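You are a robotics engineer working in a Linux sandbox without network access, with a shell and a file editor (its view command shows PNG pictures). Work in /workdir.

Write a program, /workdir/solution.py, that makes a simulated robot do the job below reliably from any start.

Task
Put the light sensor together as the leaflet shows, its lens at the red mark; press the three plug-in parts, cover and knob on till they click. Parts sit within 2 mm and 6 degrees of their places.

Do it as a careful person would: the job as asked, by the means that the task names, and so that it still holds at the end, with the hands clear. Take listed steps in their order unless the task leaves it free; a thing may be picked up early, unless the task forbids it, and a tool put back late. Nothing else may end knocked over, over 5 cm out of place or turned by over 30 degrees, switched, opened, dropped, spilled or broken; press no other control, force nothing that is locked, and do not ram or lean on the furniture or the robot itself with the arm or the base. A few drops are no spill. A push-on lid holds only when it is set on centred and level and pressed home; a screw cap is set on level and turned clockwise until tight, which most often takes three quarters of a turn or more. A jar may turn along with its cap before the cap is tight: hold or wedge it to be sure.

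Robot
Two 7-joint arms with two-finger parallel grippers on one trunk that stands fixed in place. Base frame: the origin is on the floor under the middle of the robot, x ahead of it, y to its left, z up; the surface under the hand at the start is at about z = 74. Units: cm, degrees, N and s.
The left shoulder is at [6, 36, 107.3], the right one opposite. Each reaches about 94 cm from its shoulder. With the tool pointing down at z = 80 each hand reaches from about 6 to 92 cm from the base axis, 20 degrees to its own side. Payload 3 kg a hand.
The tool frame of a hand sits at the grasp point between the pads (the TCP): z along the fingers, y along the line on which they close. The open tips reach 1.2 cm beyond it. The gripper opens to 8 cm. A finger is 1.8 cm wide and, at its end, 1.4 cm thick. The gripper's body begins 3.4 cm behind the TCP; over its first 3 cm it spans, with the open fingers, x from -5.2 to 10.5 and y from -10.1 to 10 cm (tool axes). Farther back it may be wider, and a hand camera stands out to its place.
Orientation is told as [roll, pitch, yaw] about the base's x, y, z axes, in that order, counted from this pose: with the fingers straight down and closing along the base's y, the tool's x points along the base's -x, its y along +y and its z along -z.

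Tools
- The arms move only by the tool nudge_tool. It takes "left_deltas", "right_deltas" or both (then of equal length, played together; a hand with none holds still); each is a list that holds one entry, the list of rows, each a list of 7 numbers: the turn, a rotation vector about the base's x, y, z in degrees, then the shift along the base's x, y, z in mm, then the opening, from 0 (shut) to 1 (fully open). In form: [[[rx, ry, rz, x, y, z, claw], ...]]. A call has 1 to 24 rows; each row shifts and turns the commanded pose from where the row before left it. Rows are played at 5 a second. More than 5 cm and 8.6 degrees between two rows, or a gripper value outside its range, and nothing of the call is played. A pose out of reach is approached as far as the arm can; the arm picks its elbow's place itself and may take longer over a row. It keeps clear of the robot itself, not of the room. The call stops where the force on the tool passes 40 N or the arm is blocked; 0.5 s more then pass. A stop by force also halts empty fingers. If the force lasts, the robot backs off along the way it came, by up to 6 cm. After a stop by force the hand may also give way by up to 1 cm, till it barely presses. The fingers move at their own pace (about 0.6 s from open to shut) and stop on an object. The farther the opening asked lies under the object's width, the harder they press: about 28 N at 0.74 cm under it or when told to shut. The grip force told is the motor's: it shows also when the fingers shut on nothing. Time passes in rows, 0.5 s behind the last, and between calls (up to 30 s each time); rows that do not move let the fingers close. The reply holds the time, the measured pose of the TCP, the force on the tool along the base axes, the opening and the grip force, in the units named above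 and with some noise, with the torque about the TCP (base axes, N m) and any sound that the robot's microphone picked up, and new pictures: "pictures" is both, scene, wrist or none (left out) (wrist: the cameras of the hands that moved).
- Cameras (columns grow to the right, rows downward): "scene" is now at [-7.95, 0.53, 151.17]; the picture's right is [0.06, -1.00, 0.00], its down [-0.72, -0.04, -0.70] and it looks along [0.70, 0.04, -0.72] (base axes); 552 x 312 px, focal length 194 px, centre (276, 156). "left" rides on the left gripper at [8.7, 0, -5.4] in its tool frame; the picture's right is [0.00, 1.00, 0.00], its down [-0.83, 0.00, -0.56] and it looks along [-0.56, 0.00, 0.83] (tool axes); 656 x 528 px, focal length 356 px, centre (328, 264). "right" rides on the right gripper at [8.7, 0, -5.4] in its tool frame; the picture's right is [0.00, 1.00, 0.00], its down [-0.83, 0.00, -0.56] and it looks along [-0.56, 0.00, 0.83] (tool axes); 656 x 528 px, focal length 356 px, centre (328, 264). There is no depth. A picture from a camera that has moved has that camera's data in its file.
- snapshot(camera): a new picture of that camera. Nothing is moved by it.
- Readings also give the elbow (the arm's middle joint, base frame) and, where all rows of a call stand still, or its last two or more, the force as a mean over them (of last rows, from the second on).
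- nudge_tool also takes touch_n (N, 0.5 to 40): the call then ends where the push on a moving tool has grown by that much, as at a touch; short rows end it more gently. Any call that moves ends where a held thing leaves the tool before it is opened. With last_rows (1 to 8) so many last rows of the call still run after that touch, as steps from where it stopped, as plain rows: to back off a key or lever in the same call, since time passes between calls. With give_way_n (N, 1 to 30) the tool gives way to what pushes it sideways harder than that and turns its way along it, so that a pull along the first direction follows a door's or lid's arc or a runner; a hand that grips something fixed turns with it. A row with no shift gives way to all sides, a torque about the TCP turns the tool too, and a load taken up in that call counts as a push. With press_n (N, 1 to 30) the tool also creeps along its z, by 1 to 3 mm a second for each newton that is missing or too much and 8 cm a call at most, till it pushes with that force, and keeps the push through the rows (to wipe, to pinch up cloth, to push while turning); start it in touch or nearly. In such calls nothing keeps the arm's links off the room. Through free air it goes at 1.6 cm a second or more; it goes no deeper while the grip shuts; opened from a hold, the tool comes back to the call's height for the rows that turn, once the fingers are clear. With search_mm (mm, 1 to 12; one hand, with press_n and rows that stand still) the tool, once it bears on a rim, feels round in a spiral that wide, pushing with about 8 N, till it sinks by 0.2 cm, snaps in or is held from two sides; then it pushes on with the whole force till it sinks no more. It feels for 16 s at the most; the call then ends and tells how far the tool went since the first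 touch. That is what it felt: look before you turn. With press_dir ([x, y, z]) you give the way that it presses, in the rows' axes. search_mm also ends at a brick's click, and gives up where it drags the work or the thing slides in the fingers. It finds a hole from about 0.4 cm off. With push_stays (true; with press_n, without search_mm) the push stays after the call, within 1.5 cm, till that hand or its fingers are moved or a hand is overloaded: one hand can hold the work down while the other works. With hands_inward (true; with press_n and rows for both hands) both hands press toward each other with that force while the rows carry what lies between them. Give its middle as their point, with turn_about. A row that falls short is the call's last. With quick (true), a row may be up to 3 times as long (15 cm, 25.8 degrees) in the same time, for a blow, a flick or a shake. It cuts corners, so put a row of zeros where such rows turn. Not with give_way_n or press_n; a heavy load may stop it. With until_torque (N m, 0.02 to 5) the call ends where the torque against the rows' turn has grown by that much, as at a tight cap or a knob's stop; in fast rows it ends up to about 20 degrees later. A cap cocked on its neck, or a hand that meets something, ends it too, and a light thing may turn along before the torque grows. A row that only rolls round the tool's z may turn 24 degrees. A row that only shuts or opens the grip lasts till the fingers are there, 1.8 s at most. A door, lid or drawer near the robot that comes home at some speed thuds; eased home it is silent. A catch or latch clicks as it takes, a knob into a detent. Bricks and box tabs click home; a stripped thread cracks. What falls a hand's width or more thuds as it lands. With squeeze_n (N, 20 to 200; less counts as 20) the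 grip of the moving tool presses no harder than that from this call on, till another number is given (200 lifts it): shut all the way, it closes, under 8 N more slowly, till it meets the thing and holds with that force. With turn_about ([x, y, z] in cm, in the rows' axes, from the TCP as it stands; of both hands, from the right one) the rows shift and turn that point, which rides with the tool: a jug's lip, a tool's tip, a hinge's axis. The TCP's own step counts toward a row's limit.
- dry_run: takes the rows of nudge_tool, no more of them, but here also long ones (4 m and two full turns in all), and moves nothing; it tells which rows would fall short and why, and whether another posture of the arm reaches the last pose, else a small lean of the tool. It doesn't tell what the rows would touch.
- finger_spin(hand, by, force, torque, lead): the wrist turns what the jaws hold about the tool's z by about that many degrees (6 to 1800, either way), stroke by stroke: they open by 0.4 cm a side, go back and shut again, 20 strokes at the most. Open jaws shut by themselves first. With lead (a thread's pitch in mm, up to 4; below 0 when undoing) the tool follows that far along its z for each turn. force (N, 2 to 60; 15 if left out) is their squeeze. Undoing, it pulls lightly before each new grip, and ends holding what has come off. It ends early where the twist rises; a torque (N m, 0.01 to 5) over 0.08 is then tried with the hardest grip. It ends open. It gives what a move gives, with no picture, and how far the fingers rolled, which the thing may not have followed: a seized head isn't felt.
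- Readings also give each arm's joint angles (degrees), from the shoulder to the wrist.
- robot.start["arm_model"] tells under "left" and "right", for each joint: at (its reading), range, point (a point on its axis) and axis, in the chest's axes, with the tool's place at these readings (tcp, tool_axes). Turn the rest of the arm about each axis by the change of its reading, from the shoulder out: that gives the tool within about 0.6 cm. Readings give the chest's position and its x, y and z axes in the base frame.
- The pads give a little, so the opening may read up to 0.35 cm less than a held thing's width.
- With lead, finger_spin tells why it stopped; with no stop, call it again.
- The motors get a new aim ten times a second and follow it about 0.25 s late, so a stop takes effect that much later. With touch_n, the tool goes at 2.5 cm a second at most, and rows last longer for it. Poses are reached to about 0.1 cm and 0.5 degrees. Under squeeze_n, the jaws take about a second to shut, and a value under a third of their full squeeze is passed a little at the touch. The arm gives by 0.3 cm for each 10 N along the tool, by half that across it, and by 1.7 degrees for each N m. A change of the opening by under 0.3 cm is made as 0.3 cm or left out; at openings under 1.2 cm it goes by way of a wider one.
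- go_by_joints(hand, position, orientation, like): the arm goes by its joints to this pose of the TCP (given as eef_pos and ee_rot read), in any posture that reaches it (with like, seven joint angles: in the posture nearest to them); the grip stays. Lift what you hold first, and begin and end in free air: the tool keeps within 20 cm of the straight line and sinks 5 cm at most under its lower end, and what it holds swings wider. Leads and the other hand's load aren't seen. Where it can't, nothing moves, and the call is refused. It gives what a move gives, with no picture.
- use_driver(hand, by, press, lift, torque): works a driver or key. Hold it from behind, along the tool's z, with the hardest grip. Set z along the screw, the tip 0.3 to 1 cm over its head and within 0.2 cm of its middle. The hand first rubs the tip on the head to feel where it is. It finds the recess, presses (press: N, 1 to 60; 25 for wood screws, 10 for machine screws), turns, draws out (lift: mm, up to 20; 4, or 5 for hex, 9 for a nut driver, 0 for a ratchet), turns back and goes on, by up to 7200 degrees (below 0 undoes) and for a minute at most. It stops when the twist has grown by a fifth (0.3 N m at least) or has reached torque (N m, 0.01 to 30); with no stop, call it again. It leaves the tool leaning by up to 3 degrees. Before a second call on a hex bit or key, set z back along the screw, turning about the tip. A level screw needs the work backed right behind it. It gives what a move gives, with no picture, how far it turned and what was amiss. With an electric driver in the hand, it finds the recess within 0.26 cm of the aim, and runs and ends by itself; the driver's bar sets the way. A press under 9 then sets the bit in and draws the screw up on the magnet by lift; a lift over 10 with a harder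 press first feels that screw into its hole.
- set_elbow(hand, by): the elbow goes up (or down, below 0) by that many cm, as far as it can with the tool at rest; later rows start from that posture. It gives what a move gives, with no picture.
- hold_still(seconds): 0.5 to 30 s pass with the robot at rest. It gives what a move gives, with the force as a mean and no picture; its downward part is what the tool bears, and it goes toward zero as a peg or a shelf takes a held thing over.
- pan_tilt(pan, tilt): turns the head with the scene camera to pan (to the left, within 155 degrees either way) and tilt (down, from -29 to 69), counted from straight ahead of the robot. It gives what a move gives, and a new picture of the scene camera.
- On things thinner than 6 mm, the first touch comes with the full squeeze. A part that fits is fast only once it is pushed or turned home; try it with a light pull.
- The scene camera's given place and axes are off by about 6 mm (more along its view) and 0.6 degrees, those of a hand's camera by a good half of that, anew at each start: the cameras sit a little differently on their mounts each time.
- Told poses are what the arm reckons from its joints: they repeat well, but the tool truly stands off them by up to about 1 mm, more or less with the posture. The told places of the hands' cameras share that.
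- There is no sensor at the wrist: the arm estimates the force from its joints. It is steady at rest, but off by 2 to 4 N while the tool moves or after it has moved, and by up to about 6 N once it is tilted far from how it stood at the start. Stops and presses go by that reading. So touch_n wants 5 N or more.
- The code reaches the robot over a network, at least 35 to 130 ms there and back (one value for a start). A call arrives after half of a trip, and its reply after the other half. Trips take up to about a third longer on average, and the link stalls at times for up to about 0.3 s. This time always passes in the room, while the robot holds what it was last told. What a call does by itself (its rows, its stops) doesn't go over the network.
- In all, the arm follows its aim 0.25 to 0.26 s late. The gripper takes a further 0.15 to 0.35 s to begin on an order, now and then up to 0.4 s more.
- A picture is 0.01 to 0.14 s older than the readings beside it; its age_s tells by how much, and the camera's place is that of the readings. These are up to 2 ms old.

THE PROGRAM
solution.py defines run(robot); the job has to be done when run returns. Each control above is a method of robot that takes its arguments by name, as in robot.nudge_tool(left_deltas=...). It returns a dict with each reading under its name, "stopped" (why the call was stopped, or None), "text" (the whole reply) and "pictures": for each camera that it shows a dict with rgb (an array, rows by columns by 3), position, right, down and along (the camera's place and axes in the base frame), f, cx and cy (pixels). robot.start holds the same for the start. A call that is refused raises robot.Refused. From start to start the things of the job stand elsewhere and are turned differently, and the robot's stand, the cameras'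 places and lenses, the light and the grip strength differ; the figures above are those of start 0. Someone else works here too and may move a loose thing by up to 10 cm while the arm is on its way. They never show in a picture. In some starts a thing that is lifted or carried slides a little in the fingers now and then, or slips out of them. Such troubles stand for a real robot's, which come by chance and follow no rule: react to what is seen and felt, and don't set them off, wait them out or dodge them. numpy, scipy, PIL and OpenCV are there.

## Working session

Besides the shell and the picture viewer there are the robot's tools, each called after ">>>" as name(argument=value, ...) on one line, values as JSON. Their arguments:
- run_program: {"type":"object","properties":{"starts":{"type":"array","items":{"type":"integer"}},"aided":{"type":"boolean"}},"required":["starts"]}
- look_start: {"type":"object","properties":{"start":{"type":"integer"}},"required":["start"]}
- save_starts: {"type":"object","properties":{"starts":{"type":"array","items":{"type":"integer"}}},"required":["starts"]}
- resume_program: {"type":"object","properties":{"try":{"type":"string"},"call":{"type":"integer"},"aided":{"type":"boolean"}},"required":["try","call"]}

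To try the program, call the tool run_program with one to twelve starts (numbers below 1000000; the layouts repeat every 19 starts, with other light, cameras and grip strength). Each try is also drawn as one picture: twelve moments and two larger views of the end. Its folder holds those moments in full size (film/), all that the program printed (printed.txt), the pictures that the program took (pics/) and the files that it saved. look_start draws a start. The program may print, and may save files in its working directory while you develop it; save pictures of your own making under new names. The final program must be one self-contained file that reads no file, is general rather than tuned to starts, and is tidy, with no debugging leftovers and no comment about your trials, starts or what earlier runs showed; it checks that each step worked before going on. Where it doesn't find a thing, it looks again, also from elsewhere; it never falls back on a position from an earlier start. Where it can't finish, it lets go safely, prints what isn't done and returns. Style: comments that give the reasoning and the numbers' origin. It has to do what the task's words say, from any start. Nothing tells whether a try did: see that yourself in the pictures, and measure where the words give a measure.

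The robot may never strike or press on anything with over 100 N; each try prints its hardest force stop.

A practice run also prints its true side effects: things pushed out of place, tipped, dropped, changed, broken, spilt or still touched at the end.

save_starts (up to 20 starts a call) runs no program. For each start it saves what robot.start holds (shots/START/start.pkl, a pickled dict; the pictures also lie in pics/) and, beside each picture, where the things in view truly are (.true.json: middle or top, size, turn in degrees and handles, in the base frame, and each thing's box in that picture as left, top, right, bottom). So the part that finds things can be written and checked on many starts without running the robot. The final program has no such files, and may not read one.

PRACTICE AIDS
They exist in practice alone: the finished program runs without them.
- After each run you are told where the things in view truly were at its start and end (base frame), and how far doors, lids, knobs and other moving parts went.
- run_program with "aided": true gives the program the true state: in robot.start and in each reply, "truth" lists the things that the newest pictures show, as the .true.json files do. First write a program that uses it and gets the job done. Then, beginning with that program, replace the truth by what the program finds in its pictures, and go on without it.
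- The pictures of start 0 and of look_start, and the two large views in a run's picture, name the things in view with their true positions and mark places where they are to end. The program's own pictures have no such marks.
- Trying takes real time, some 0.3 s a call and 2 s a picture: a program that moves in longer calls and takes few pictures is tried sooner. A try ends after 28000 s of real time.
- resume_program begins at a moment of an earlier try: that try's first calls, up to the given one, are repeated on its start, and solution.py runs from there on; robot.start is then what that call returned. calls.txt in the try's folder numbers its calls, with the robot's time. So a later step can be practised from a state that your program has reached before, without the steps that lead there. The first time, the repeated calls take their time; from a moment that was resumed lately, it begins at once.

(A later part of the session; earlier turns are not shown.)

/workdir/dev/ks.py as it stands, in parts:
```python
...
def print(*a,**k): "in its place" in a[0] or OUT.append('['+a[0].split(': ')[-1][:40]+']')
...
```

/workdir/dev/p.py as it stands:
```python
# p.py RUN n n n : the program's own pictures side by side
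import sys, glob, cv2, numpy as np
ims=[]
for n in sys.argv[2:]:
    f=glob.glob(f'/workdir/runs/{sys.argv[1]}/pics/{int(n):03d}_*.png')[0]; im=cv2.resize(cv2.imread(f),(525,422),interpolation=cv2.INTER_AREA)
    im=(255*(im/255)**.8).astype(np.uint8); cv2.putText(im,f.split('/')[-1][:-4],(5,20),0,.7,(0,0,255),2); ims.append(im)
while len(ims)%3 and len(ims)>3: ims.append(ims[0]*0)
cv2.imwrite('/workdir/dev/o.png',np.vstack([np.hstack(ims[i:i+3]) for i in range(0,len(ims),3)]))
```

```bash
cd /workdir && sed -n 1812,2420p solution.py
```

```text
LOOK_DISTANCE = 7.0  # a hand's camera looks straight at what lies this far beyond the TCP


class Hands:
    """Moves the hands by true poses. One hand works over the kit at a time; the other waits aside."""

    def __init__(self, rig, kit):
        self.rig, self.kit = rig, kit
        self.planner = Planner(kit, {hand: Arm(rig.robot.start, hand) for hand in HANDS})

    def tool(self, hand):
        return self.kit.errors[hand] @ self.rig.tool(hand)

    def told(self, hand, tool):
        return inverse(self.kit.errors[hand]) @ tool

    def look(self, hand):
        return self.kit.see(self.rig.picture(hand), hand)

    def line(self, hand, tool, step=ROW_SHIFT, **options):
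        self.rig.move(hand, [self.told(hand, tool)], step, **options)

    def exactly(self, hand, tool, step=1.0):
        """For the last stretch before a thing, so it also heeds a touch."""
        self.line(hand, tool, step, touch_n=2 * TOUCH)
        self.rig.settle(hand, self.told(hand, tool))

    def load(self, hand):
        """Points that ride with the tool; with the grasp unknown, all round it as far as the part could reach."""
        held = self.kit.held
        if not held or held.hand != hand:
            return None
        shape = SHAPES[held.name]
        return 2 * shape.radius * SIDES if held.grasp["vague"] else apply(inverse(held.grasp["tool"]), shape.corners)

    def lifts(self, tools, opening=FULL_OPENING, load=None):
        """How far the hand has to rise from each pose to be clear of what is known."""
        return Room(self.kit, self.kit.obstacles()).hand_lift(tools, opening, load) + CLEARANCE

    def path(self, hand, start, goal, yaw):
        """Poses from start to goal: straight up, across just above everything, straight down.

        The tool turns by `yaw` about the vertical and the short way for the rest; the path bends
        away from the leaflet where that keeps it lower."""
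        rest = difference(pose(axes=turn(Z, yaw)) @ start, goal)[0]
        shift, spin = goal[:3, 3] - start[:3, 3], abs(yaw) + np.linalg.norm(rest)
        room, paths = Room(self.kit, self.kit.obstacles() + [(STRAYS, self.kit.tray)]), []
        opening = max(self.rig.opening(hand), self.rig.asked[hand])
        for bulge in (0, 7, 14):
            count = int(max((np.linalg.norm(shift) + 2 * bulge) / ROW_SHIFT, spin / ROW_TURN)) + 3
            tools = np.array([pose(start[:3, 3] + t * shift - bulge * np.sin(np.pi * t) * X,
                                   turn(rest, t) @ turn(Z, t * yaw) @ start[:3, :3]) for t in np.linspace(0, 1, count)])
            lifts = room.hand_lift(tools, opening, self.load(hand)) + CLEARANCE
            lifts = np.minimum(np.maximum.accumulate(lifts), np.maximum.accumulate(lifts[::-1])[::-1]).clip(0)
            tools[:, 2, 3] += lifts
            paths.append((lifts.max() + 0.25 * bulge, [self.told(hand, tool) for tool in (*tools, goal)]))
        return min(paths, key=lambda path: path[0])[1]

    def ends_in(self, hand, joints, path):
        """The posture that a path leads to; None if a joint runs out or the arm grazes something on the way."""
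        passed = self.planner.arms[hand].trace(joints, path)
        least = min(-1, self.planner.clearance(hand, joints)[0] - 0.2)  # from a tight spot it may only get no worse
        if (passed is not None and self.planner.arms[hand].room(passed[-1]).min() > 0.7 * SPARE
                and self.planner.clearance(hand, passed).min() > least):
            return passed[-1]

    def take_path(self, hand, path):
        possible = self.ends_in(hand, self.rig.joints(hand), path) is not None and self.rig.in_reach(hand, path)
        if possible:
            self.rig.move(hand, path)
        return possible

    def get_away(self, hand, shifts):
        """Takes the first of some straight moves that the arm has room for; tells whether there was one.

        A leaning tool needs less room if it rights itself on the way, and a higher elbow gives more."""
        for attempt in range(3):
            if attempt:
                self.rig.raise_elbow(hand)
            start = self.rig.tool(hand)
            upright = Rotation.align_vectors([-Z], [start[:3, 2]])[0].as_rotvec(degrees=True)
            for share, shift in itertools.product((0, 0.4), shifts):
                goal = pose(start[:3, 3] + shift + 10 * share * Z, turn(upright, share) @ start[:3, :3])
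                if self.take_path(hand, between(start, goal)):
                    return True
        return False

    def travel(self, hand, goal):
        """Straight there if the arm can; else by way of its resting place, where it takes up a fitting posture."""
        arm, now = self.planner.arms[hand], self.rig.joints(hand)
        (joints,), (cost,) = self.planner.postures(hand, [goal], now)
        if np.isfinite(cost):
            if self.take_path(hand, self.path(hand, self.tool(hand), goal, arm.swing(now, joints))):
                return
            for back in self.ways_to_rest(hand, goal, joints):
                if (posture := self.ends_in(hand, joints, back)) is not None:
                    self.park(hand, posture)
                    if self.take_path(hand, back[-2::-1] + [self.told(hand, goal)]):
                        return
        raise OutOfReach(f"the {hand} arm can't reach there")

    def rest_pose(self, hand):
        """Out of the other hand's way, above the things beside the kit, and a forearm's breadth from the wall.

        A loaded hand stays over the bare table before the kit, where a part that falls is easily had again."""
        ahead, aside = (62, 48) if self.load(hand) is None else (self.kit.tray[0, 3] - TRAY_HALF[0] - 7, 15)
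        return pose(np.array([ahead, self.kit.tray[1, 3], self.kit.table + 22]) + aside * side_of(hand), DOWN)

    def rests(self, hand):
        return np.linalg.norm((self.tool(hand) - self.rest_pose(hand))[:3, 3]) < 3

    def ways_to_rest(self, hand, tool, joints):
        """Paths to the resting place that end with the fingers down, some with part of the turn left undone."""
        rest = self.rest_pose(hand)
        yaw = self.planner.arms[hand].swing(joints, self.planner.postures(hand, [rest])[0][0])
        for undone in (0, 50, -50, 100, -100):
            yield self.path(hand, tool, rest @ pose(axes=turn(Z, undone)), yaw - undone)

    def park(self, hand, posture=None):
        """Goes to the resting place and there, far from everything, by the joints into an easy or a given posture."""
        if not self.rests(hand):
            paths = self.ways_to_rest(hand, self.tool(hand), self.rig.joints(hand))
            if not any(self.take_path(hand, path) for path in paths):
                # Going by the joints, the tool may sink 5 cm and swing its palm, 10 cm each way.
                lift = 17 * Z - 6 * X
                if not self.get_away(hand, [lift, lift - 8 * side_of(hand), lift + 8 * side_of(hand)]):
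                    self.rig.follow(hand, [shifted(self.rig.tool(hand), lift)])
        if posture is None:
            posture = self.planner.postures(hand, [self.rest_pose(hand)])[0][0]
        if np.abs(posture - self.rig.joints(hand)).max() > 10:
            self.rig.repose(hand, self.planner.arms[hand].forward(posture)[0][0], posture)

    def take_turn(self, hand):
        self.park(other_hand(hand))

    def survey(self):
        """Pictures of each half of the kit from four sides. With the hands turning about the
        vertical they also show how the cameras sit."""
        views = []
        for hand in HANDS:
            self.take_turn(hand)
            self.rig.asked[hand] = FULL_OPENING
            target = self.kit.tray[:3, 3] + 3 * X + 12 * side_of(hand)
            outward = unit((target - self.planner.arms[hand].points[0]) * (1, 1, 0))
            for yaw in np.array([70, 0, -80, -170]) * side_of(hand)[1]:
                # A far target is reached with the fingers leaning outward.
                axes = [turn(np.cross(outward, Z), lean) @ turn(Z, yaw) @ DOWN for lean in (0, 10, 20, 30)]
                tools = np.array([pose(target - a @ apply(CAMERA, 25 * Z), a) for a in axes])
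                tools[:, 2, 3] += self.lifts(tools).clip(0)
                costs = self.planner.postures(hand, tools)[1] + 0.3 * np.arange(4)
                with contextlib.suppress(OutOfReach):
                    self.travel(hand, tools[costs.argmin()])
                    views.append(View(self.rig.picture(hand), hand, self.kit.mounts[hand]))
        return views

    def viewpoints(self, hand, shape, place, count):
        """Tool poses from which the camera sees most of a body, from directions well apart."""
        middle, distance = apply(place, shape.middle), LOOK_DISTANCE + max(0, shape.radius - 3)
        tools = backed(np.array([pose(middle, turn(Z, yaw) @ turn(Y, lean) @ DOWN)
                                 for yaw in range(0, 360, 30) for lean in (-25, -10, 5, 20)]), distance)
        lifts = self.lifts(tools).clip(0)
        tools[:, 2, 3] += lifts
        joints, costs = self.planner.postures(hand, tools, self.rig.joints(hand))
        costs = 0.15 * costs + 0.08 * lifts + np.where(lifts > 7, np.inf, 0)
        points, normals, areas, _ = shape.surface(shape.radius / 4)
        points, normals = apply(place, points + 0.02 * normals), normals @ place[:3, :3].T
        eyes = (tools @ CAMERA)[:, :3, 3]
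        shows = np.array([(unit(eye - points) * normals).sum(1).clip(0) ** 0.5 * areas for eye in eyes])
        for body, where in self.kit.bodies()[1:]:
            local = apply(inverse(where), points)
            shows *= [~body.hides(local, eye) for eye in apply(inverse(where), eyes)]
        shows /= shows.sum(1).max() + 1e-9
        sights, fresh, chosen = unit(eyes - middle), np.ones(len(points)), []
        for _ in range(count):
            apart = np.min([np.linalg.norm(sights - sights[k], axis=1) for k in chosen] + [np.ones(len(tools))], 0)
            worth = (shows @ fresh + 0.3) * apart - costs - np.where(apart < 0.3, np.inf, 0)
            if np.isfinite(worth.max()):
                chosen.append(worth.argmax())
                fresh = fresh * np.where(shows[chosen[-1]] > 0, 0.6, 1)
        # They are visited in one sweep of the wrist, from its nearer end.
        rolls = joints[:, 6] - self.rig.joints(hand)[6]
        chosen.sort(key=rolls.__getitem__)
        if chosen and abs(rolls[chosen[-1]]) < abs(rolls[chosen[0]]):
            chosen.reverse()
        return tools[chosen]

    def close_ups(self, shape, place, count):
        """By the hand that is over the kit already, unless the body lies well on the other one's side."""
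        hand = max(HANDS, key=lambda hand: place[:3, 3] @ side_of(hand) + 12 * (not self.rests(hand)))
        self.take_turn(hand)
        self.rig.asked[hand], views = FULL_OPENING, []
        for tool in self.viewpoints(hand, shape, place, count):
            with contextlib.suppress(OutOfReach):
                self.travel(hand, tool)
                views.append(self.look(hand))
        if not views:
            raise Trouble("no close view is within reach")
        if self.kit.has_shifted(views):
            self.kit.calibrated = False
            raise Trouble("the kit board has been moved")
        return views


# --------------------------------------------------------------------------
# The work
# --------------------------------------------------------------------------

CLICKING = (*SOCKETS, "cover", "knob")
# Where fingertips press a part home (in its own axes), the line they close on, and their opening.
# The fuse is pressed off its middle, clear of the taller trimmer; the cover on both sides of the shaft.
PRESSES = {"board": ((0, 0, 4.2), X, 0), "relay": ((0, 0, 2.3), X, 0), "fuse": ((0, -0.3, 1.9), X, 0),
           "plug": ((0, 0, 2.1), X, 0), **dict.fromkeys(PANELS, ((0, 0, 3.46), Y, 0)),
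           "cover": ((0, 0, 2.67), Y, 3.0), "knob": ((0, 0, 1.3), X, 0)}
MOST_ROUTE_COST = 5.5  # about that of two fingertip holds in a tight spot; beyond it a part is better laid out first
MOST_STEPS = 50        # for one part; without troubles it takes three to seven


class Assembler(Hands):
    def __init__(self, rig, kit):
        super().__init__(rig, kit)
        self.views, self.resting, self.trying = [], None, None
        self.clicked, self.pressed, self.moved = set(), Counter(), Counter()

    # ---- finding

    def loose(self):
        return [name for name in MAIN_STUFF if name not in self.kit.seated]

    def look_around(self):
        """Finds everything afresh. A part under another only shows once that one is known, hence two rounds."""
        views = self.survey()
        self.kit.calibrate(views)
        for name in filter(self.kit.places.__contains__, self.loose()):
            if not self.kit.search(name, views).settle(self.kit.places[name], reaches=(1, 0.7)).likely():
                del self.kit.places[name]
        for name in 2 * self.loose():
            if name not in self.kit.places:
                self.kit.find(name, views)

    def hunt(self, name):
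        """Looks over the whole kit for a part, then closely into the base and round the parts that might hide it."""
        self.look_around()
        for shape, place in [(SHAPES["base"], self.kit.base)] + [
                (SHAPES[other], self.kit.places[other]) for other in self.loose() if other in self.kit.places]:
            if name in self.kit.places or self.kit.find(name, self.close_ups(shape, place, 3)):
                return
        self.kit.ruled_out.clear()
        raise Trouble(f"the {name} isn't seen")

    def examine(self, name):
        """Close pictures of a part, wherever it is now; they also show whether its neighbours have stayed."""
        if name not in self.kit.places:
            self.hunt(name)
        spot = self.kit.middle(name)
        self.views = self.close_ups(SHAPES[name], self.kit.places[name], 4 if name in PANELS else 3)
        if not self.kit.refit(name, self.views) and not self.kit.find(name, self.views):
            self.kit.ruled_out.append((name, spot))
        if name not in self.kit.places or np.linalg.norm(self.kit.middle(name) - spot) > 3:
            raise Trouble(f"the {name} isn't where it was thought to be")
        for other in self.loose():
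            if other != name and other in self.kit.places and self.kit.has_gone(other, self.views):
                self.kit.find(other, self.views)

    def check_hold(self):
        """Measures how the part sits in the fingers now."""
        name, hand, grasp = self.kit.held
        view = self.look(hand)
        if self.rig.opening(hand) < SHUT:
            self.lay_below_hand()
            raise Trouble(f"the {name} has slipped out of the {hand} hand")
        grasp["vague"] |= not self.grips(hand, grasp)
        if not grasp["vague"]:
            self.kit.held = Held(name, hand, self.kit.measure_hold(name, grasp, view))

    def grips(self, hand, grasp):
        """The pads give, so the opening may read up to 0.35 cm under the width."""
< truncated lines 277-299 >
...fit.outline < 0.6)
                           or np.linalg.norm(apply(fit.place - before, SHAPES[name].middle)) > 0.2):
            raise Trouble(f"the {name} has moved")
        search = self.kit.search(name, self.views + [view])
        fit = search.settle(before, firmness(0.1, 3), (1, 0.7))
        place = self.kit.places[name] = self.kit.rested(name, search, fit.place)
        self.rig.grip(hand, grasp["width"] + 2 * grasp["gap"])
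        self.slide_onto(hand, name, place, grasp)
        self.close_on(hand, name, place, grasp)
        self.resting = self.kit.places.pop(name)
        self.kit.offered.discard(name)
        (lift,) = self.lifts(self.tool(hand)[None], grasp["width"], self.load(hand))
        self.line(hand, shifted(self.tool(hand), Z * np.clip(lift, 2, 5)), 0.5)
        self.check_hold()

    def slide_onto(self, hand, name, place, grasp):
        """Lines the open fingers up just short of the part and feels forward to the grasp."""
        goal = place @ grasp["tool"]
        clear = TIP + 0.3 - apply(inverse(grasp["tool"]), SHAPES[name].corners)[:, 2].min()
        self.exactly(hand, backed(goal, min(clear, APPROACH)))
        ahead = goal[:3, 2] * ((goal - self.tool(hand))[:3, 3] @ goal[:3, 2])
        left = self.rig.probe(hand, ahead, TOUCH, 0.15)
        if left > 0.2:
            self.line(hand, backed(goal, APPROACH), 1)
            raise Trouble(f"the fingers met something {left:.1f} cm short of the {name}")

    def close_on(self, hand, name, place, grasp):
        grasp = grasp.copy()
        grasp["tool"] = inverse(place) @ self.tool(hand)
        self.rig.grip(hand, 0)
        if not self.grips(hand, grasp):
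            self.let_go(hand, grasp)
            raise Trouble(f"the fingers didn't close on the {name} as planned")
        self.kit.held = Held(name, hand, grasp)

    def let_go(self, hand, grasp):
        """Opens no wider than there is room for, and draws the fingers back along themselves."""
        self.rig.grip(hand, max(grasp["width"], self.rig.opening(hand)) + 2 * grasp["gap"])
        self.line(hand, backed(self.tool(hand), APPROACH), 0.7)

    def hand_over(self, route):
        name, giver, _ = self.kit.held
        taker, take = other_hand(giver), route.final.copy()
        self.trying, take["gap"] = (taker, take["way"]), HANDOVER_GAP
        self.travel(giver, route.meeting @ self.kit.held.grasp["tool"])
        self.check_hold()
        give = self.kit.held.grasp
        give["gap"], place = HANDOVER_GAP, self.tool(giver) @ inverse(give["tool"])
        if give["vague"] or fingers_apart(np.array([give]), np.array([take]), SWEEP_SKIN)[0] < 0.03:
            self.trying = None
            raise Trouble(f"the {name} has slid in the {giver} hand")
        # The taker comes in from its own side and judges the part by pictures of its own, a few cm apart.
        stage = backed(place @ take["tool"], 6)
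        stations = np.array([shifted(stage, 14 * side_of(taker)), *(stage @ pose(s) for s in (3 * Y, -3 * Y, 3.5 * Z))])
        stations[:, 2, 3] += self.lifts(stations).clip(0)
        self.rig.asked[taker] = min(take["width"] + 3, FULL_OPENING)
        try:
            self.travel(taker, stations[0])
            views = []
            for tool in stations[1:]:
                self.line(taker, tool, 2)
                views.append(self.look(taker))
            search = self.kit.search(name, views, expected=True)
            fit = search.by_edges([place, shifted(place, -0.3 * Z), search.polish(place, 0.3).place], 4)
            if fit.outline < CLEAR_OUTLINE:
                raise Trouble(f"the {taker} hand doesn't see the {name}")
            self.rig.grip(taker, take["width"] + 2 * take["gap"])
            self.slide_onto(taker, name, fit.place, take)
            self.close_on(taker, name, fit.place, take)
        except Trouble:
            self.withdraw(taker)
            raise
        self.resting = None
        self.let_go(giver, give)
        self.withdraw(giver)
        self.check_hold()

    def withdraw(self, hand):
        """Away from the other hand, and to rest."""
        if not self.rests(hand):
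            self.line(hand, backed(self.tool(hand), 2))
            self.get_away(hand, [14 * side_of(hand), 10 * side_of(hand) + 8 * Z])
        self.park(hand)

    def free_spot(self, name, near):
        """Flat ground with room all round, on the near side of the kit."""
        relief = Room(self.kit, self.kit.obstacles(name)).coarse
        flat = cv2.morphologyEx(relief.heights, cv2.MORPH_GRADIENT, np.ones((3, 3), np.uint8)) < 0.05
        room = cv2.distanceTransform(flat.astype(np.uint8), cv2.DIST_L2, 5) * relief.cell
        spots = np.stack([*(np.indices(room.shape) * relief.cell + relief.corner[:, None, None]), relief.heights], -1)
        x, y, z = np.moveaxis(spots - self.kit.tray[:3, 3], -1, 0)
        worth = np.minimum(room, SHAPES[name].radius + 3) - 0.03 * np.linalg.norm(spots - near, axis=-1)
        worth[(x < -18) | (x > 2) | (np.abs(y) > 20) | (z > 0.1)] = -np.inf
        return spots[np.unravel_index(worth.argmax(), worth.shape)]

    def put_down(self):
        """Sets the held part on a free spot, as it lay before or else with the fingers straight down."""
        name, hand, grasp = self.kit.held
        self.take_turn(hand)
        spot = self.free_spot(name, self.tool(hand)[:3, 3])
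        axes = DOWN if self.resting is None else self.resting[:3, :3] @ grasp["tool"][:3, :3]
        middle = apply(inverse(grasp["tool"]), SHAPES[name].middle)
        tools = np.array([pose(spot, turn(Z, yaw) @ axes) @ pose(-middle) for yaw in range(0, 360, 30)])
        tools[:, 2, 3] += self.lifts(tools, grasp["width"], self.load(hand))
        goal = tools[self.planner.postures(hand, tools, self.rig.joints(hand))[1].argmin()]
        self.travel(hand, goal)
        self.rig.probe(hand, (spot[2] - goal[2, 3]) * Z, TOUCH, 0.15)
        self.lay_below_hand()
        self.moved[name] += 1
        self.kit.offered.discard(name)
        grasp["gap"] = 0.6
        self.let_go(hand, grasp)

    # ---- seating

    def aim(self, final, height):
        """The tool's pose that has the held part so high above its seat."""
        name, _, grasp = self.kit.held
        if grasp["vague"]:
            raise Trouble(f"the {name} has turned in the fingers")
        return self.kit.seat(name) @ pose(height * Z, TWINS[name][final["twin"]]) @ grasp["tool"]

    def height(self):
        name, hand, grasp = self.kit.held
        return (inverse(self.kit.seat(name)) @ self.tool(hand) @ inverse(grasp["tool"]))[2, 3]

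    def insert(self, final):
        name, hand, _ = self.kit.held
        entry, short, clicks = ENTRY[name], final["short"], self.rig.clicks
        self.take_turn(hand)
        self.trying = hand, final["way"]
        self.kit.offered.add(name)
        self.travel(hand, self.aim(final, max(entry, 3) + 1))
        self.check_hold()
        for attempt in range(3):
            self.exactly(hand, self.aim(final, entry + 0.3))
            self.check_hold()
            self.exactly(hand, self.aim(final, entry + 0.2))
            self.rig.probe(hand, -Z * (self.height() - short + 0.15), TOUCH + 2)
            if self.height() > entry - 0.2 and attempt:
                self.rig.play(hand, np.zeros((2, 6)), press_n=8, press_dir=[0, 0, -1], search_mm=3)
                self.rig.probe(hand, 0.1 * Z, TOUCH)
            if self.height() < entry - 0.2:
                break
        else:
            self.line(hand, self.aim(final, entry + 1), 0.5)
            raise Trouble(f"the {name} doesn't go in")
        if name in CLICKING and short < 0.1 and (self.rig.clicks > clicks or self.rig.push(hand, self.height())):
            self.clicked.add(name)
        grasp = self.kit.held.grasp
        grasp["gap"] = final["gap"]
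        self.kit.places[name], self.kit.held = self.kit.seat(name) @ pose(axes=TWINS[name][final["twin"]]), None
        self.let_go(hand, grasp)

    def press_home(self, name):
        spot, closing, opening = PRESSES[name]
        seat, high = self.kit.seat(name), max(self.kit.miss(name)[1], 0)
        tools = backed(np.array([seat @ pose(spot, tool_axes(-Z, s * closing)) for s in SIGNS]), TIP + high + 0.5)
        costs = np.array([self.planner.postures(hand, tools, self.rig.joints(hand))[1] + self.rests(hand)
                          for hand in HANDS])
        k, way = np.unravel_index(costs.argmin(), costs.shape)
        hand, tool = HANDS[k], tools[way]
        self.take_turn(hand)
        self.rig.asked[hand] = opening
        self.travel(hand, shifted(tool, 2 * Z))
        self.look(hand)
        self.exactly(hand, tool)
        if name not in CLICKING:
            self.rig.probe(hand, -Z * (high + 1.5), 2 * TOUCH)
        elif self.rig.push(hand, high + 0.5):
            self.clicked.add(name)
        self.pressed[name] += 1
        self.line(hand, shifted(tool, 2 * Z), 1)

    # ---- deciding

    def holds(self, name, grasps=None):
        place = self.kit.places[name]
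        return self.planner.picks(name, place, all_grasps(name) if grasps is None else grasps, self.kit.obstacles(name))

    def lay_out(self, name, holds):
        """Takes a part up to move it to a free spot, by a pinch at any angle if no grasp on its faces is good."""
        pinched = self.holds(name, pinches(name, self.kit.places[name]))
        options = [(grasp["cost"] + 1.5 * grasp["vague"], hand, grasp) for choice in (holds, pinched)
                   for hand, grasps in choice.items() for grasp in np.sort(grasps, order="cost")[:1]]
        if options:
            self.pick(name, *min(options, key=lambda option: option[0])[1:])
            self.put_down()
        return bool(options)

    def neighbours(self, name):
        """The loose parts near one, nearest first, each with its distance from it and whether it lies on top."""
        points, found = apply(self.kit.places[name], skin(SHAPES[name], 0.3)), []
        for other in set(self.loose()) & set(self.kit.places) - {name}:
            shape, place = SHAPES[other], self.kit.places[other]
            distance = shape.distance(apply(inverse(place), points)).min()
            above = shape.hides(apply(inverse(place), points), apply(inverse(place), points.mean(0) + 100 * Z))
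            found.append((distance, other, above.mean() > 0.1))
        return sorted(found)

    def fetch(self, name):
        """Takes a part up for its seat. If that would go badly, it or what is in the way is moved aside first."""
        neighbours = self.neighbours(name)
        blockers = [other for _, other, on_top in neighbours if on_top and self.moved[other] < 2]
        if not blockers:
            holds = self.holds(name)
            route = self.planner.route(name, holds, self.kit.obstacles(name))
            if route and route.cost < MOST_ROUTE_COST + 2 * self.moved[name]:
                return self.pick(name, route.hand, route.grasp)
            if self.lay_out(name, holds):
                return
            blockers = [other for distance, other, _ in neighbours if distance < 6]
        for other in sorted(blockers, key=self.moved.__getitem__):
            self.examine(other)
            if self.lay_out(other, self.holds(other)):
                return
        raise Trouble(f"the {name} can't be taken from where it lies")

    def carry_on(self):
        name, hand, grasp = self.kit.held
        grasps = np.array([grasp])
        grasps["cost"] = np.minimum(grip_cost(name, grasps)[0], 4)
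        route = self.planner.route(name, {hand: grasps}, self.kit.obstacles())
        if route is None:
            self.planner.failures[hand, grasp["way"]] += 1
            self.put_down()
        elif route.meeting is None:
            self.insert(route.final)
        else:
            self.hand_over(route)

    def attend(self, name):
        """Looks at a part that no hand holds, and then counts it seated, presses it home or fetches it."""
        self.examine(name)
        aside, high, angle = self.kit.miss(name)
        # The task allows 0.2 cm and 6 degrees; without a click to go by, some of that is kept for the pictures' error.
        share = 1 if name in self.clicked else 0.7
        home = max(aside / 0.2, high / 0.2, angle / 6) < share
        if home and (name not in CLICKING or name in self.clicked or self.pressed[name] > 1):
            self.kit.seated.append(name)
            print(f"{name}: in its place" + (", with a click" if name in self.clicked else ""))
        elif aside < 0.25 and high < ENTRY[name] - 0.1 and angle < 8 and self.pressed[name] < 3:
            self.press_home(name)
        else:
            self.pressed[name] = 0
            self.clicked.discard(name)
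            self.fetch(name)

    def install(self, name):
        """Takes step after step toward seating a part, each by what was last seen; tells whether it is seated."""
        self.planner.failures.clear()
        troubles = 0
        for _ in range(MOST_STEPS):
            try:
                self.trying, held = None, self.kit.held
                if not self.kit.calibrated or (troubles >= 3 and not held):
                    troubles = 0
                    self.look_around()
                elif not held:
                    self.attend(name)
                elif held.name != name or held.grasp["vague"] or troubles >= 2:
                    self.put_down()
                else:
                    self.carry_on()
                troubles = 0
            except Trouble as trouble:
                print(f"{name}: {trouble}")
                troubles += 1
                self.planner.failures[self.trying] += 4 if isinstance(trouble, OutOfReach) else 1
                with contextlib.suppress(Trouble):
                    if self.kit.held:
                        self.check_hold()
            if name in self.kit.seated:
                return True
        return False

    def stand_clear(self):
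        with contextlib.suppress(Trouble):
            if self.kit.held:
                self.put_down()
        for hand in sorted(HANDS, key=self.rests):
            with contextlib.suppress(Trouble):
                self.park(hand)


def first_sight(rig):
    """The kit board's rough place, from the pictures at the start or else from others with the head turned."""
    views = [View(rig.now, source) for source in rig.now["pictures"]]
    for pan in (25, -25, 0):
        score, tray = find_tray(views)
        if score > 0.3:
            return tray
        rig.call("pan_tilt", pan=pan, tilt=50)
        views.append(View(rig.now, "scene"))


def run(robot):
    rig = Rig(robot)
    tray = first_sight(rig)
    if tray is None:
        print("Not done: the kit isn't seen, so nothing was put together.")
        return
    work = Assembler(rig, Kit(tray))
    done = list(itertools.takewhile(work.install, SEATS))
    work.stand_clear()
    if len(done) < len(SEATS):
        print("Not done:", ", ".join(list(SEATS)[len(done):]))
```

```bash
cd /workdir && sed -n 1,28p solution.py; sed -n 215,360p solution.py
```

```text
"""Puts the light sensor together in the leaflet's order: circuit board, relay, fuse, plug, lens panel
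(at the red mark), socket panel, cover, knob.

Every part is known as a set of convex solids. Fitting these to the hand cameras' pictures tells where
a part lies, how it sits in the fingers and whether it is home. A part that lies on its side changes
hands on the way, so that it comes upright. No step relies on the one before it: each begins with a
look, so a part that has been moved or has slipped is simply found and taken again.
"""
import contextlib
import functools
import itertools
from collections import Counter
from typing import NamedTuple

import cv2
import numpy as np
from scipy.ndimage import gaussian_filter
from scipy.spatial import ConvexHull
from scipy.spatial.transform import Rotation

HANDS = ("left", "right")
X, Y, Z = np.eye(3)


# --------------------------------------------------------------------------
# Poses (4 x 4 matrices, cm) and shapes (sets of convex solids)
# --------------------------------------------------------------------------

# --------------------------------------------------------------------------
# The kit. Sizes are in cm, measured by fitting these solids to close-up
# pictures from several sides. Every thing has the axes that it has in the
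# finished sensor: x across, y along it toward the red mark, z up from its
# underside. So each seat is a plain shift from the base.
# --------------------------------------------------------------------------

TABLE_HEIGHT = 74.0  # as the task gives it; pictures then put it right
TRAY_HALF, TRAY_THICKNESS, LEAFLET_HALF = (11.0, 25.0), 0.8, 21.0
PINS = ((-1.625, 3.7), (1.625, -2.2))
SOCKETS = {"relay": (2.48, 0.54, 0.79), "fuse": (-1.55, 0.79, 0.19), "plug": (-3.3, 0.84, 0.39)}  # y, half sizes
SIGNS = (-1, 1)
SLAB = stack([(11.01, 25.03, -TRAY_THICKNESS), (11.01, 25.03, -0.11), (10.75, 24.77, 0)], "tray")


def tray_solids():
    """The kit board with the nest of the base and the holders that the parts came in."""
    solids = [SLAB] + frame(0, 0, 2.68, 5.575, 0.775, (0, 0.75), "grey")
    for y, (_, half_x, half_y) in zip((-10.5, -15.8, -21.1), SOCKETS.values()):
        solids += frame(4.5, y, half_x + 0.03, half_y + 0.03, 0.275, (0, 0.46), "grey")
    for x, side in itertools.product((-4.0, 4.5), SIGNS):
        solids += [box((x + side * inner, x + side * 2.29), y, (0, 1.395), "grey")
                   for inner, y in ((1.42, (19.84, 20.28)), (2.01, (20.28, 20.72)), (1.42, (20.72, 21.16)))]
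    return solids + [box((2.73, 6.28), (y - 0.27, y + 0.27), (0, 0.75), "grey") for y in (9.78, 15.24)]


def base_solids():
    """Floor, red mark, low walls, ledges for the board, slotted posts and two pins."""
    solids = [box(2.6, 5.5, (0, 0.25), "grey"), box(1.1, (3.0, 4.4), (0.25, 0.265), "red")]
    for s in SIGNS:
        solids += [box((s * 2.31, s * 2.6), 5.5, (0.25, 1.35), "grey"),
                   box((s * 1.86, s * 2.31), 4.0, (0.25, 0.79), "grey")]
        solids += [box((s * inner, s * 2.245), (t * y0, t * y1), (0.25, 3.77), "grey") for t in SIGNS
                   for inner, y0, y1 in ((1.615, 4.515, 4.81), (2.0, 4.81, 5.2), (1.615, 5.2, 5.5))]
    return solids + [rod(Z, (x, y, 0), [(0.2, 0.25), (0.2, 1.2), (0.12, 1.45)], "grey", 12) for x, y in PINS]


def board_solids():
    """The circuit board: trimmer with its shaft, three sockets, two holes for the pins."""
    solids = [box(2.2, 4.3, (0, 0.16), "board"), box(0.7, 0.7, (0.16, 2.36), "blue", 0.06),
              rod(Z, (0, 0, 0), [(0.3, 2.36), (0.3, 4.05), (0.2, 4.2)], "metal", 16)]
    for y, half_x, half_y in SOCKETS.values():
        solids += frame(0, y, half_x, half_y, 0.18, (0.16, 0.76), "dark")
    return solids + [rod(Z, (x, y, 0), [(0.25, 0.1), (0.25, 0.175)], "hole", 12) for x, y in PINS]


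def plug_in_solids(name, half_x, half_y, top, stuff, foot_stuff):
    """A rounded body on a chamfered foot, 0.04 smaller all round than its socket."""
    x, y = SOCKETS[name][1] - 0.04, SOCKETS[name][2] - 0.04
    return [box(half_x, half_y, (0.6, top), stuff, 0.07),
            stack([(x - 0.07, y - 0.07, 0), (x, y, 0.15), (x, y, 0.6)], foot_stuff)]


def panel_plate(stuff):
    return stack([(1.865, 0.075, 0), (1.942, 0.15, 0.085), (1.942, 0.15, 3.458)], stuff)


def cover_solids():
    """Lid with the hole for the shaft, and two walls, each with a label."""
    return ([box(2.6, 5.5, (2.42, 2.67), "blue"), rod(Z, (0, 0, 0), [(0.4, 2.6), (0.4, 2.685)], "hole")]
            + [box((s * 2.6, s * 2.615), 1.82, (0.53, 1.96), "white") for s in SIGNS]
            + [box((s * 2.31, s * 2.6), 5.5, (0, 2.42), "blue") for s in SIGNS])


PANELS = ("lens panel", "socket panel")
BOSS = (0, 0, 1.805)  # where the lens and the connector stand on their plates: a little above the middle
UPSIDE_DOWN = pose(3.458 * Z, turn(Y, 180))  # a panel turned over within its own outline
SHAPES = {
    "tray": Shape(tray_solids(), 0.25),
    "base": Shape(base_solids(), 0.2),
    "board": Shape(board_solids()),
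    "relay": Shape(plug_in_solids("relay", 0.74, 0.995, 2.3, "orange", "dark"), 0.1),
    "fuse": Shape(plug_in_solids("fuse", 0.95, 0.25, 1.9, "yellow", "metal"), 0.1),
    "plug": Shape(plug_in_solids("plug", 1.01, 0.55, 2.1, "green", "dark")
                  + [rod(Z, (x, 0, 0), [(0.17, 2.05), (0.17, 2.11)], "metal", 8)
                     for x in (-0.75, -0.25, 0.25, 0.75)], 0.1),
    "lens panel": Shape([panel_plate("red"), rod(Y, BOSS, [(1.12, 0.15), (1.12, 0.69), (1.06, 0.745)], "dark", 24),
                         rod(Y, BOSS, [(0.96, 0.745), (0.7, 0.84), (0.35, 0.9)], "red")], 0.12),
    "socket panel": Shape([panel_plate("slate"), rod(-Y, BOSS, [(0.917, 0.15), (0.917, 0.45)], "metal", 6, 30),
                           rod(-Y, BOSS, [(0.607, 0.45), (0.607, 1.45)], "metal", 16),
                           rod(-Y, BOSS, [(0.452, 1.35), (0.452, 1.46)], "hole", 12)], 0.12),
    "cover": Shape(cover_solids(), 0.25),
    "knob": Shape([rod(Z, (0, 0, 0), [(0.81, 0), (0.81, 1.2), (0.74, 1.3)], "dark"),
                   rod(Z, (0, 0, 0), [(0.56, 1.3), (0.56, 1.315)], "white")], 0.1),
}
# The leaflet's card leans back from its foot. Only that foot is measured, so the card is taken wider than it is.
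LEAFLET = Shape([Solid([(x, s * (LEAFLET_HALF + 4), z) for s in SIGNS
                        for x, z in ((-0.3, 0), (13.7, 26.5), (19.3, 26.5), (19.3, 0))], "print")], 5)
LEAFLET_FOOT = Shape([Solid([(x, s * 17, z) for s in SIGNS
                             for x, z in ((0, 0), (0.02, 0.05), (0.1, 0))], "print")], 0.5)
# Heaps of cloth lie on the table well to the sides of the kit board; the hands stay above this guess at them.
BYSTANDERS = Shape([Solid([(x, s * y, z) for x in (-40, 40) for y, z in ((35, -1), (40, 9), (70, 9), (70, -1))],
                          "print") for s in SIGNS], 20)
# The table stands in a corner: the walls are this far ahead of the kit board's middle and to its right.
# The right one is taken 5 cm nearer than it is, since the arm picks its elbow's place itself.
WALL_AHEAD, WALL_RIGHT = 40, 69
# A loose part may have been moved unseen, so what travels also stays above the height that those have.
STRAYS = Shape([box(25, 35, (0, 2.2), "print")], 20)
# The leaflet's order, and where each part goes in the base's axes.
SEATS = {"board": (0, 0, 0.79), **{name: (0, y, 0.96) for name, (y, _, _) in SOCKETS.items()},
         "lens panel": (0, 5.005, 0.25), "socket panel": (0, -5.005, 0.25), "cover": (0, 0, 1.39), "knob": (0, 0, 4.2)}
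# How far above its seat a part first meets what guides it in.
ENTRY = {"board": 0.7, **dict.fromkeys(SOCKETS, 0.6), **dict.fromkeys(PANELS, 3.52), "cover": 2.4, "knob": 0.8}
# The turns that leave a part looking and fitting the same.
TWIN_STEPS = {"relay": 180, "fuse": 180, "plug": 180, "cover": 180, "knob": 15}
TWINS = {name: [turn(Z, yaw) for yaw in range(0, 360, TWIN_STEPS.get(name, 360))] for name in SHAPES}


# The hand in its tool's axes, from the task's figures and from pictures of it.
DOWN = np.diag([-1.0, 1.0, -1.0])  # the tool's axes at roll, pitch, yaw = 0
CAMERA = pose((8.66, 0, -5.34), np.column_stack([Y, unit(np.array([-0.827, 0, -0.562])),
                                                 unit(np.array([-0.562, 0, 0.827]))]))
TIP, PAD_BACK, PAD_HALF = 1.2, -0.61, 0.88  # where a pad ends and begins along z; half its width


def finger_solids():
    """One finger, with y counted outward from its pad's face."""
    def piece(levels, stuff):
        return Solid([(s * half, y, z) for z, half, *faces in levels for s in SIGNS for y in faces], stuff)
    return [piece([(TIP, 0.6, 0, 1.4), (0.97, PAD_HALF, 0, 1.45), (PAD_BACK, PAD_HALF, 0, 1.45)], "dark"),
            piece([(PAD_BACK, 0.93, 0.8, 1.55), (-1.7, 1.0, 1.4, 2.25), (-3.4, 1.05, 1.4, 2.6)], "grey")]


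FINGER = Shape(finger_solids(), 0.2)
PALM = Shape([box(2.1, 10.3, (-12, -3.4), "grey"), box((-5.25, -2), 1.8, (-9, -4.5), "dark"),
              box((-7.5, 0), 7.5, (-16, -10.5), "grey"), rod(Z, (0, 0, 0), [(4.5, -20), (4.5, -10)], "grey", 12),
              box((2, 7), 0.6, (-10, -6.5), "dark"), box((7, 10.5), 1.4, (-8, -4.3), "dark")], 3)
# The lines on a finger that its own camera sees sharply, each from one end to the other.
FINGER_LINES = np.array([[(0.93, 0.15, -0.576), (0.93, 0.85, -0.576)], [(0.93, 0.94, -0.576), (0.893, 0.956, 0.97)],
                         [(0.893, 0.15, 0.97), (0.893, 1.45, 0.97)], [(0.93, 1.433, -0.576), (0.893, 1.449, 0.97)],
                         [(-0.85, 0.1, -0.576), (-0.85, 0.82, -0.576)], [(0.93, 0.82, -0.576), (-0.85, 0.82, -0.576)]])


def finger_poses(opening):
    return [pose(Y * opening / 2), pose(-Y * opening / 2, turn(Z, 180))]


def told_tool(reading, hand):
    axes = Rotation.from_euler("xyz", reading[hand + "_ee_rot"], degrees=True).as_matrix()
    return pose(reading[hand + "_eef_pos"], axes @ DOWN)


# --------------------------------------------------------------------------
# Colours. A pixel is told by log(red / green), log(blue / green) and the log of
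# its brightest channel, all relative to the kit board in the same picture, so
# that neither the light nor a camera's cast matters.
```

```bash
cd /workdir && python dev/p.py 028_start131 72 78 101 105 119 122 131 143 163; sed -n 2086,2112p solution.py
```

```text
    def grips(self, hand, grasp):
        """The pads give, so the opening may read up to 0.35 cm under the width."""
        least = 0 if grasp["vague"] else grasp["width"] - 0.45
        return max(least, SHUT) <= self.rig.opening(hand) < grasp["width"] + 0.15

    def lay_below_hand(self):
        """The held part has been let go or lost: it will be looked for straight below."""
        name, hand, grasp = self.kit.held
        place = self.tool(hand) @ inverse(grasp["tool"])
        lift = Room(self.kit, self.kit.bodies()).coarse.lift(apply(place, SHAPES[name].corners), 0)
        self.kit.places[name], self.kit.held = shifted(place, lift * Z), None
        self.kit.ruled_out.clear()

    # ---- picking up, handing over, putting down

    def pick(self, name, hand, grasp):
        self.take_turn(hand)
        self.trying = hand, grasp["way"]
        self.rig.asked[hand] = min(grasp["width"] + 2 * grasp["gap"] + 2, FULL_OPENING)
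        self.travel(hand, backed(self.kit.places[name] @ grasp["tool"], APPROACH))
        view = self.look(hand)
        before, search = self.kit.places[name], self.kit.search(name, [view], expected=True)
        fit = search.settle(before, firmness(0.1, 3), (3, 2, 1, 0.7))
        hidden = fit.seen < 0.3 * SHAPES[name].radius ** 2
        if not hidden and ((fit.colour < 0.1 and fit.outline < 0.6)
                           or np.linalg.norm(apply(fit.place - before, SHAPES[name].middle)) > 0.2):
            raise Trouble(f"the {name} has moved")
```

View /workdir/dev/o.png

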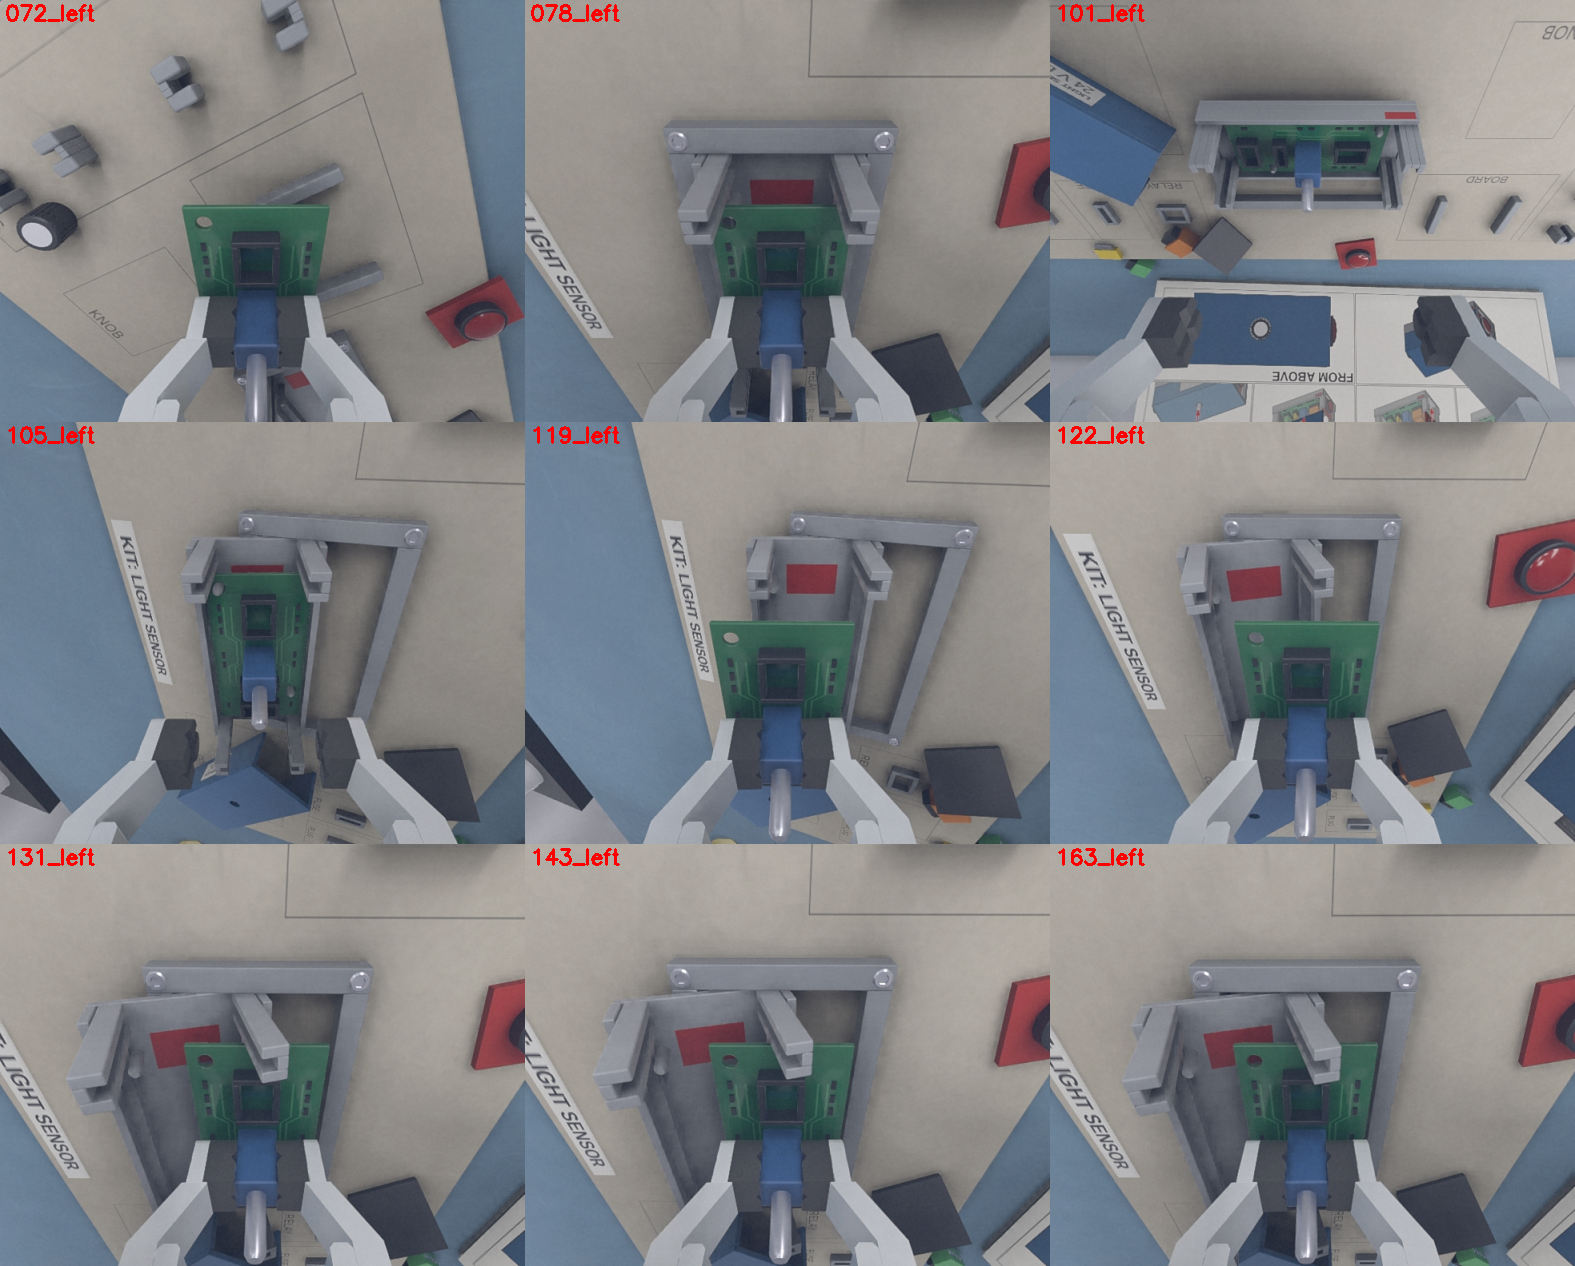

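```bash
cd /workdir && cat > solution.py <<'E'
def run(robot):
    s = robot.start
    print(s['text'][:1200])
    for cam in ('left',):
        r = robot.snapshot(camera=cam)
        for t in r.get('truth') or []:
            if any(k in t['name'] for k in ('base', 'circuit', 'kit')): print(cam, {k: v for k, v in t.items() if k != 'box'})
E
sed -n 55,76p runs/028_start131/calls.txt
```

```text
55 113.5 s nudge_tool
56 114.9 s nudge_tool
57 115.9 s nudge_tool
58 116.3 s dry_run
59 118.4 s nudge_tool
60 119.4 s nudge_tool
61 121.5 s nudge_tool
62 122.5 s nudge_tool
63 123.6 s nudge_tool
64 124.3 s nudge_tool
65 125.1 s nudge_tool
66 125.8 s nudge_tool
67 126.6 s nudge_tool
68 127.5 s nudge_tool
69 128.3 s nudge_tool
70 131.1 s nudge_tool
71 132.6 s nudge_tool
72 134.2 s nudge_tool
73 134.5 s dry_run
74 139.7 s nudge_tool
75 140.6 s nudge_tool
76 141.0 s dry_run
```

>>> resume_program(try="028_start131", call=70, aided=true)

```text
start 131: the program ran to its end; ended at 131 s after 1 calls; force stops 0; side effects: eye board is still touched; picture: runs/029_start131/film.png
truly, at the start (base frame, cm): lens panel middle [73.9, 8.3, 75.2], turned -178.0 degrees; socket panel middle [71.5, -3.4, 75.7], turned -61.0 degrees; circuit board middle [65.3, 16.6, 77.4], turned -117.0 degrees; relay middle [71.2, -6.8, 75.5], turned 127.0 degrees; blade fuse middle [73.3, -14.2, 75.1], turned 177.0 degrees; terminal plug middle [76.3, -12.8, 74.5], turned -160.0 degrees; sensor cover middle [59.9, -9.9, 76.1], turned -129.0 degrees; trimmer knob middle [58.8, 22.5, 75.4], turned 11.0 degrees; grey t-shirt middle [60.7, 51.7, 78.4], its own corners (two of the hem, then the upper outer ends) [[61.5, 42.3, 74.4], [58.8, 52.8, 74.2], [73.6, 43.7, 75.2], [54.7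, 44.8, 74.1]], the middle of its top edge [63.9, 62.8, 74.4], 12% lying open; sensor base middle [64.0, 4.0, 76.7], turned -90.0 degrees; yellow cloth middle [56.6, -42.9, 75.7], its own corners [[66.7, -40.4, 74.8], [64.6, -48.4, 74.1], [51.4, -46.5, 74.1], [51.7, -32.9, 74.1]], 29% lying open; sensor kit board middle [64.0, 4.0, 75.1], turned -90.0 degrees
truly, at the end (base frame, cm): lens panel middle [73.9, 8.3, 75.2], turned -178.0 degrees; socket panel middle [71.5, -3.4, 75.7], turned -61.0 degrees; circuit board middle [64.0, 4.0, 77.7], turned -90.0 degrees; blade fuse middle [73.3, -14.2, 75.1], turned 177.0 degrees; terminal plug middle [76.3, -12.8, 74.5], turned -160.0 degrees; sensor cover middle [59.9, -9.9, 76.1], turned -129.0 degrees; sensor base middle [64.0, 4.0, 76.7], turned -90.0 degrees; sensor kit board middle [64.0, 4.0, 75.1], turned -90.0 degrees; yellow cloth middle [56.6, -42.9, 75.7], its own corners [[66.7, -40.4, 74.8], [64.6, -48.4, 74.1], [51.4, -46.5, 74.1], [51.7, -32.9, 74.1]], 29% lying open; sensor leaflet middle [89.9, 8.3, 87.3], turned -93.0 degrees
t: 131.1
left_eef_pos: [63.99, 4.12, 77.31]
left_ee_rot: [-0.1, -0.1, -89.8]
left_force: [-1.1, 0.2, 3.3]
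left_moment: [0.0, -0.13, 0.25]
left_grip_width: 1.36
left_grip_force: 31.2
left_joint angles: [13.4, 46.2, 16.6, 98.7, -19.4, 38.0, -49.3]
left_elbow: [33.0, 27.19, 123.51]
right_eef_pos: [61.98, -44.01, 95.9]
right_ee_rot: [0.2, 0.4, 0.3]
right_force: [0.2, 0.1, 0.1]
right_moment: [0.0, -0.15, 0.01]
right_grip_width: 8.0
right_grip_force: 0.1
right_joint angles: [-12.3, 11.1, 4.3, 121.8, -1.0, 47.6, -7.7]
right_elbow: [19.9, -38.39, 136.7]
left joints allow a turn about the tool's z of: [180.0, -210.0]
chest position: [-0.03, -0.01, 107.3]
chest axes: [[1.0, 0.0, 0.0], [0.0, 1.0, 0.0], [0.0, 0.0, 1.0]]
head pan, tilt: [9.1, 48.8]
left {'name': 'circuit board', 'centre': [64.0, 4.0, 77.7], 'size': [8.6, 4.4, 4.2], 'yaw': -90.0, 'tilt': 0, 'foot_top_z': [75.6, 79.8]}
left {'name': 'sensor base', 'centre': [64.0, 4.0, 76.7], 'size': [11.0, 5.2, 3.8], 'yaw': -90.0, 'tilt': 0, 'foot_top_z': [74.8, 78.6]}
left {'name': 'sensor kit board', 'centre': [64.0, 4.0, 75.1], 'size': [50.0, 22.0, 2.2], 'yaw': -90.0, 'tilt': 0, 'foot_top_z': [74.0, 76.2]}
```

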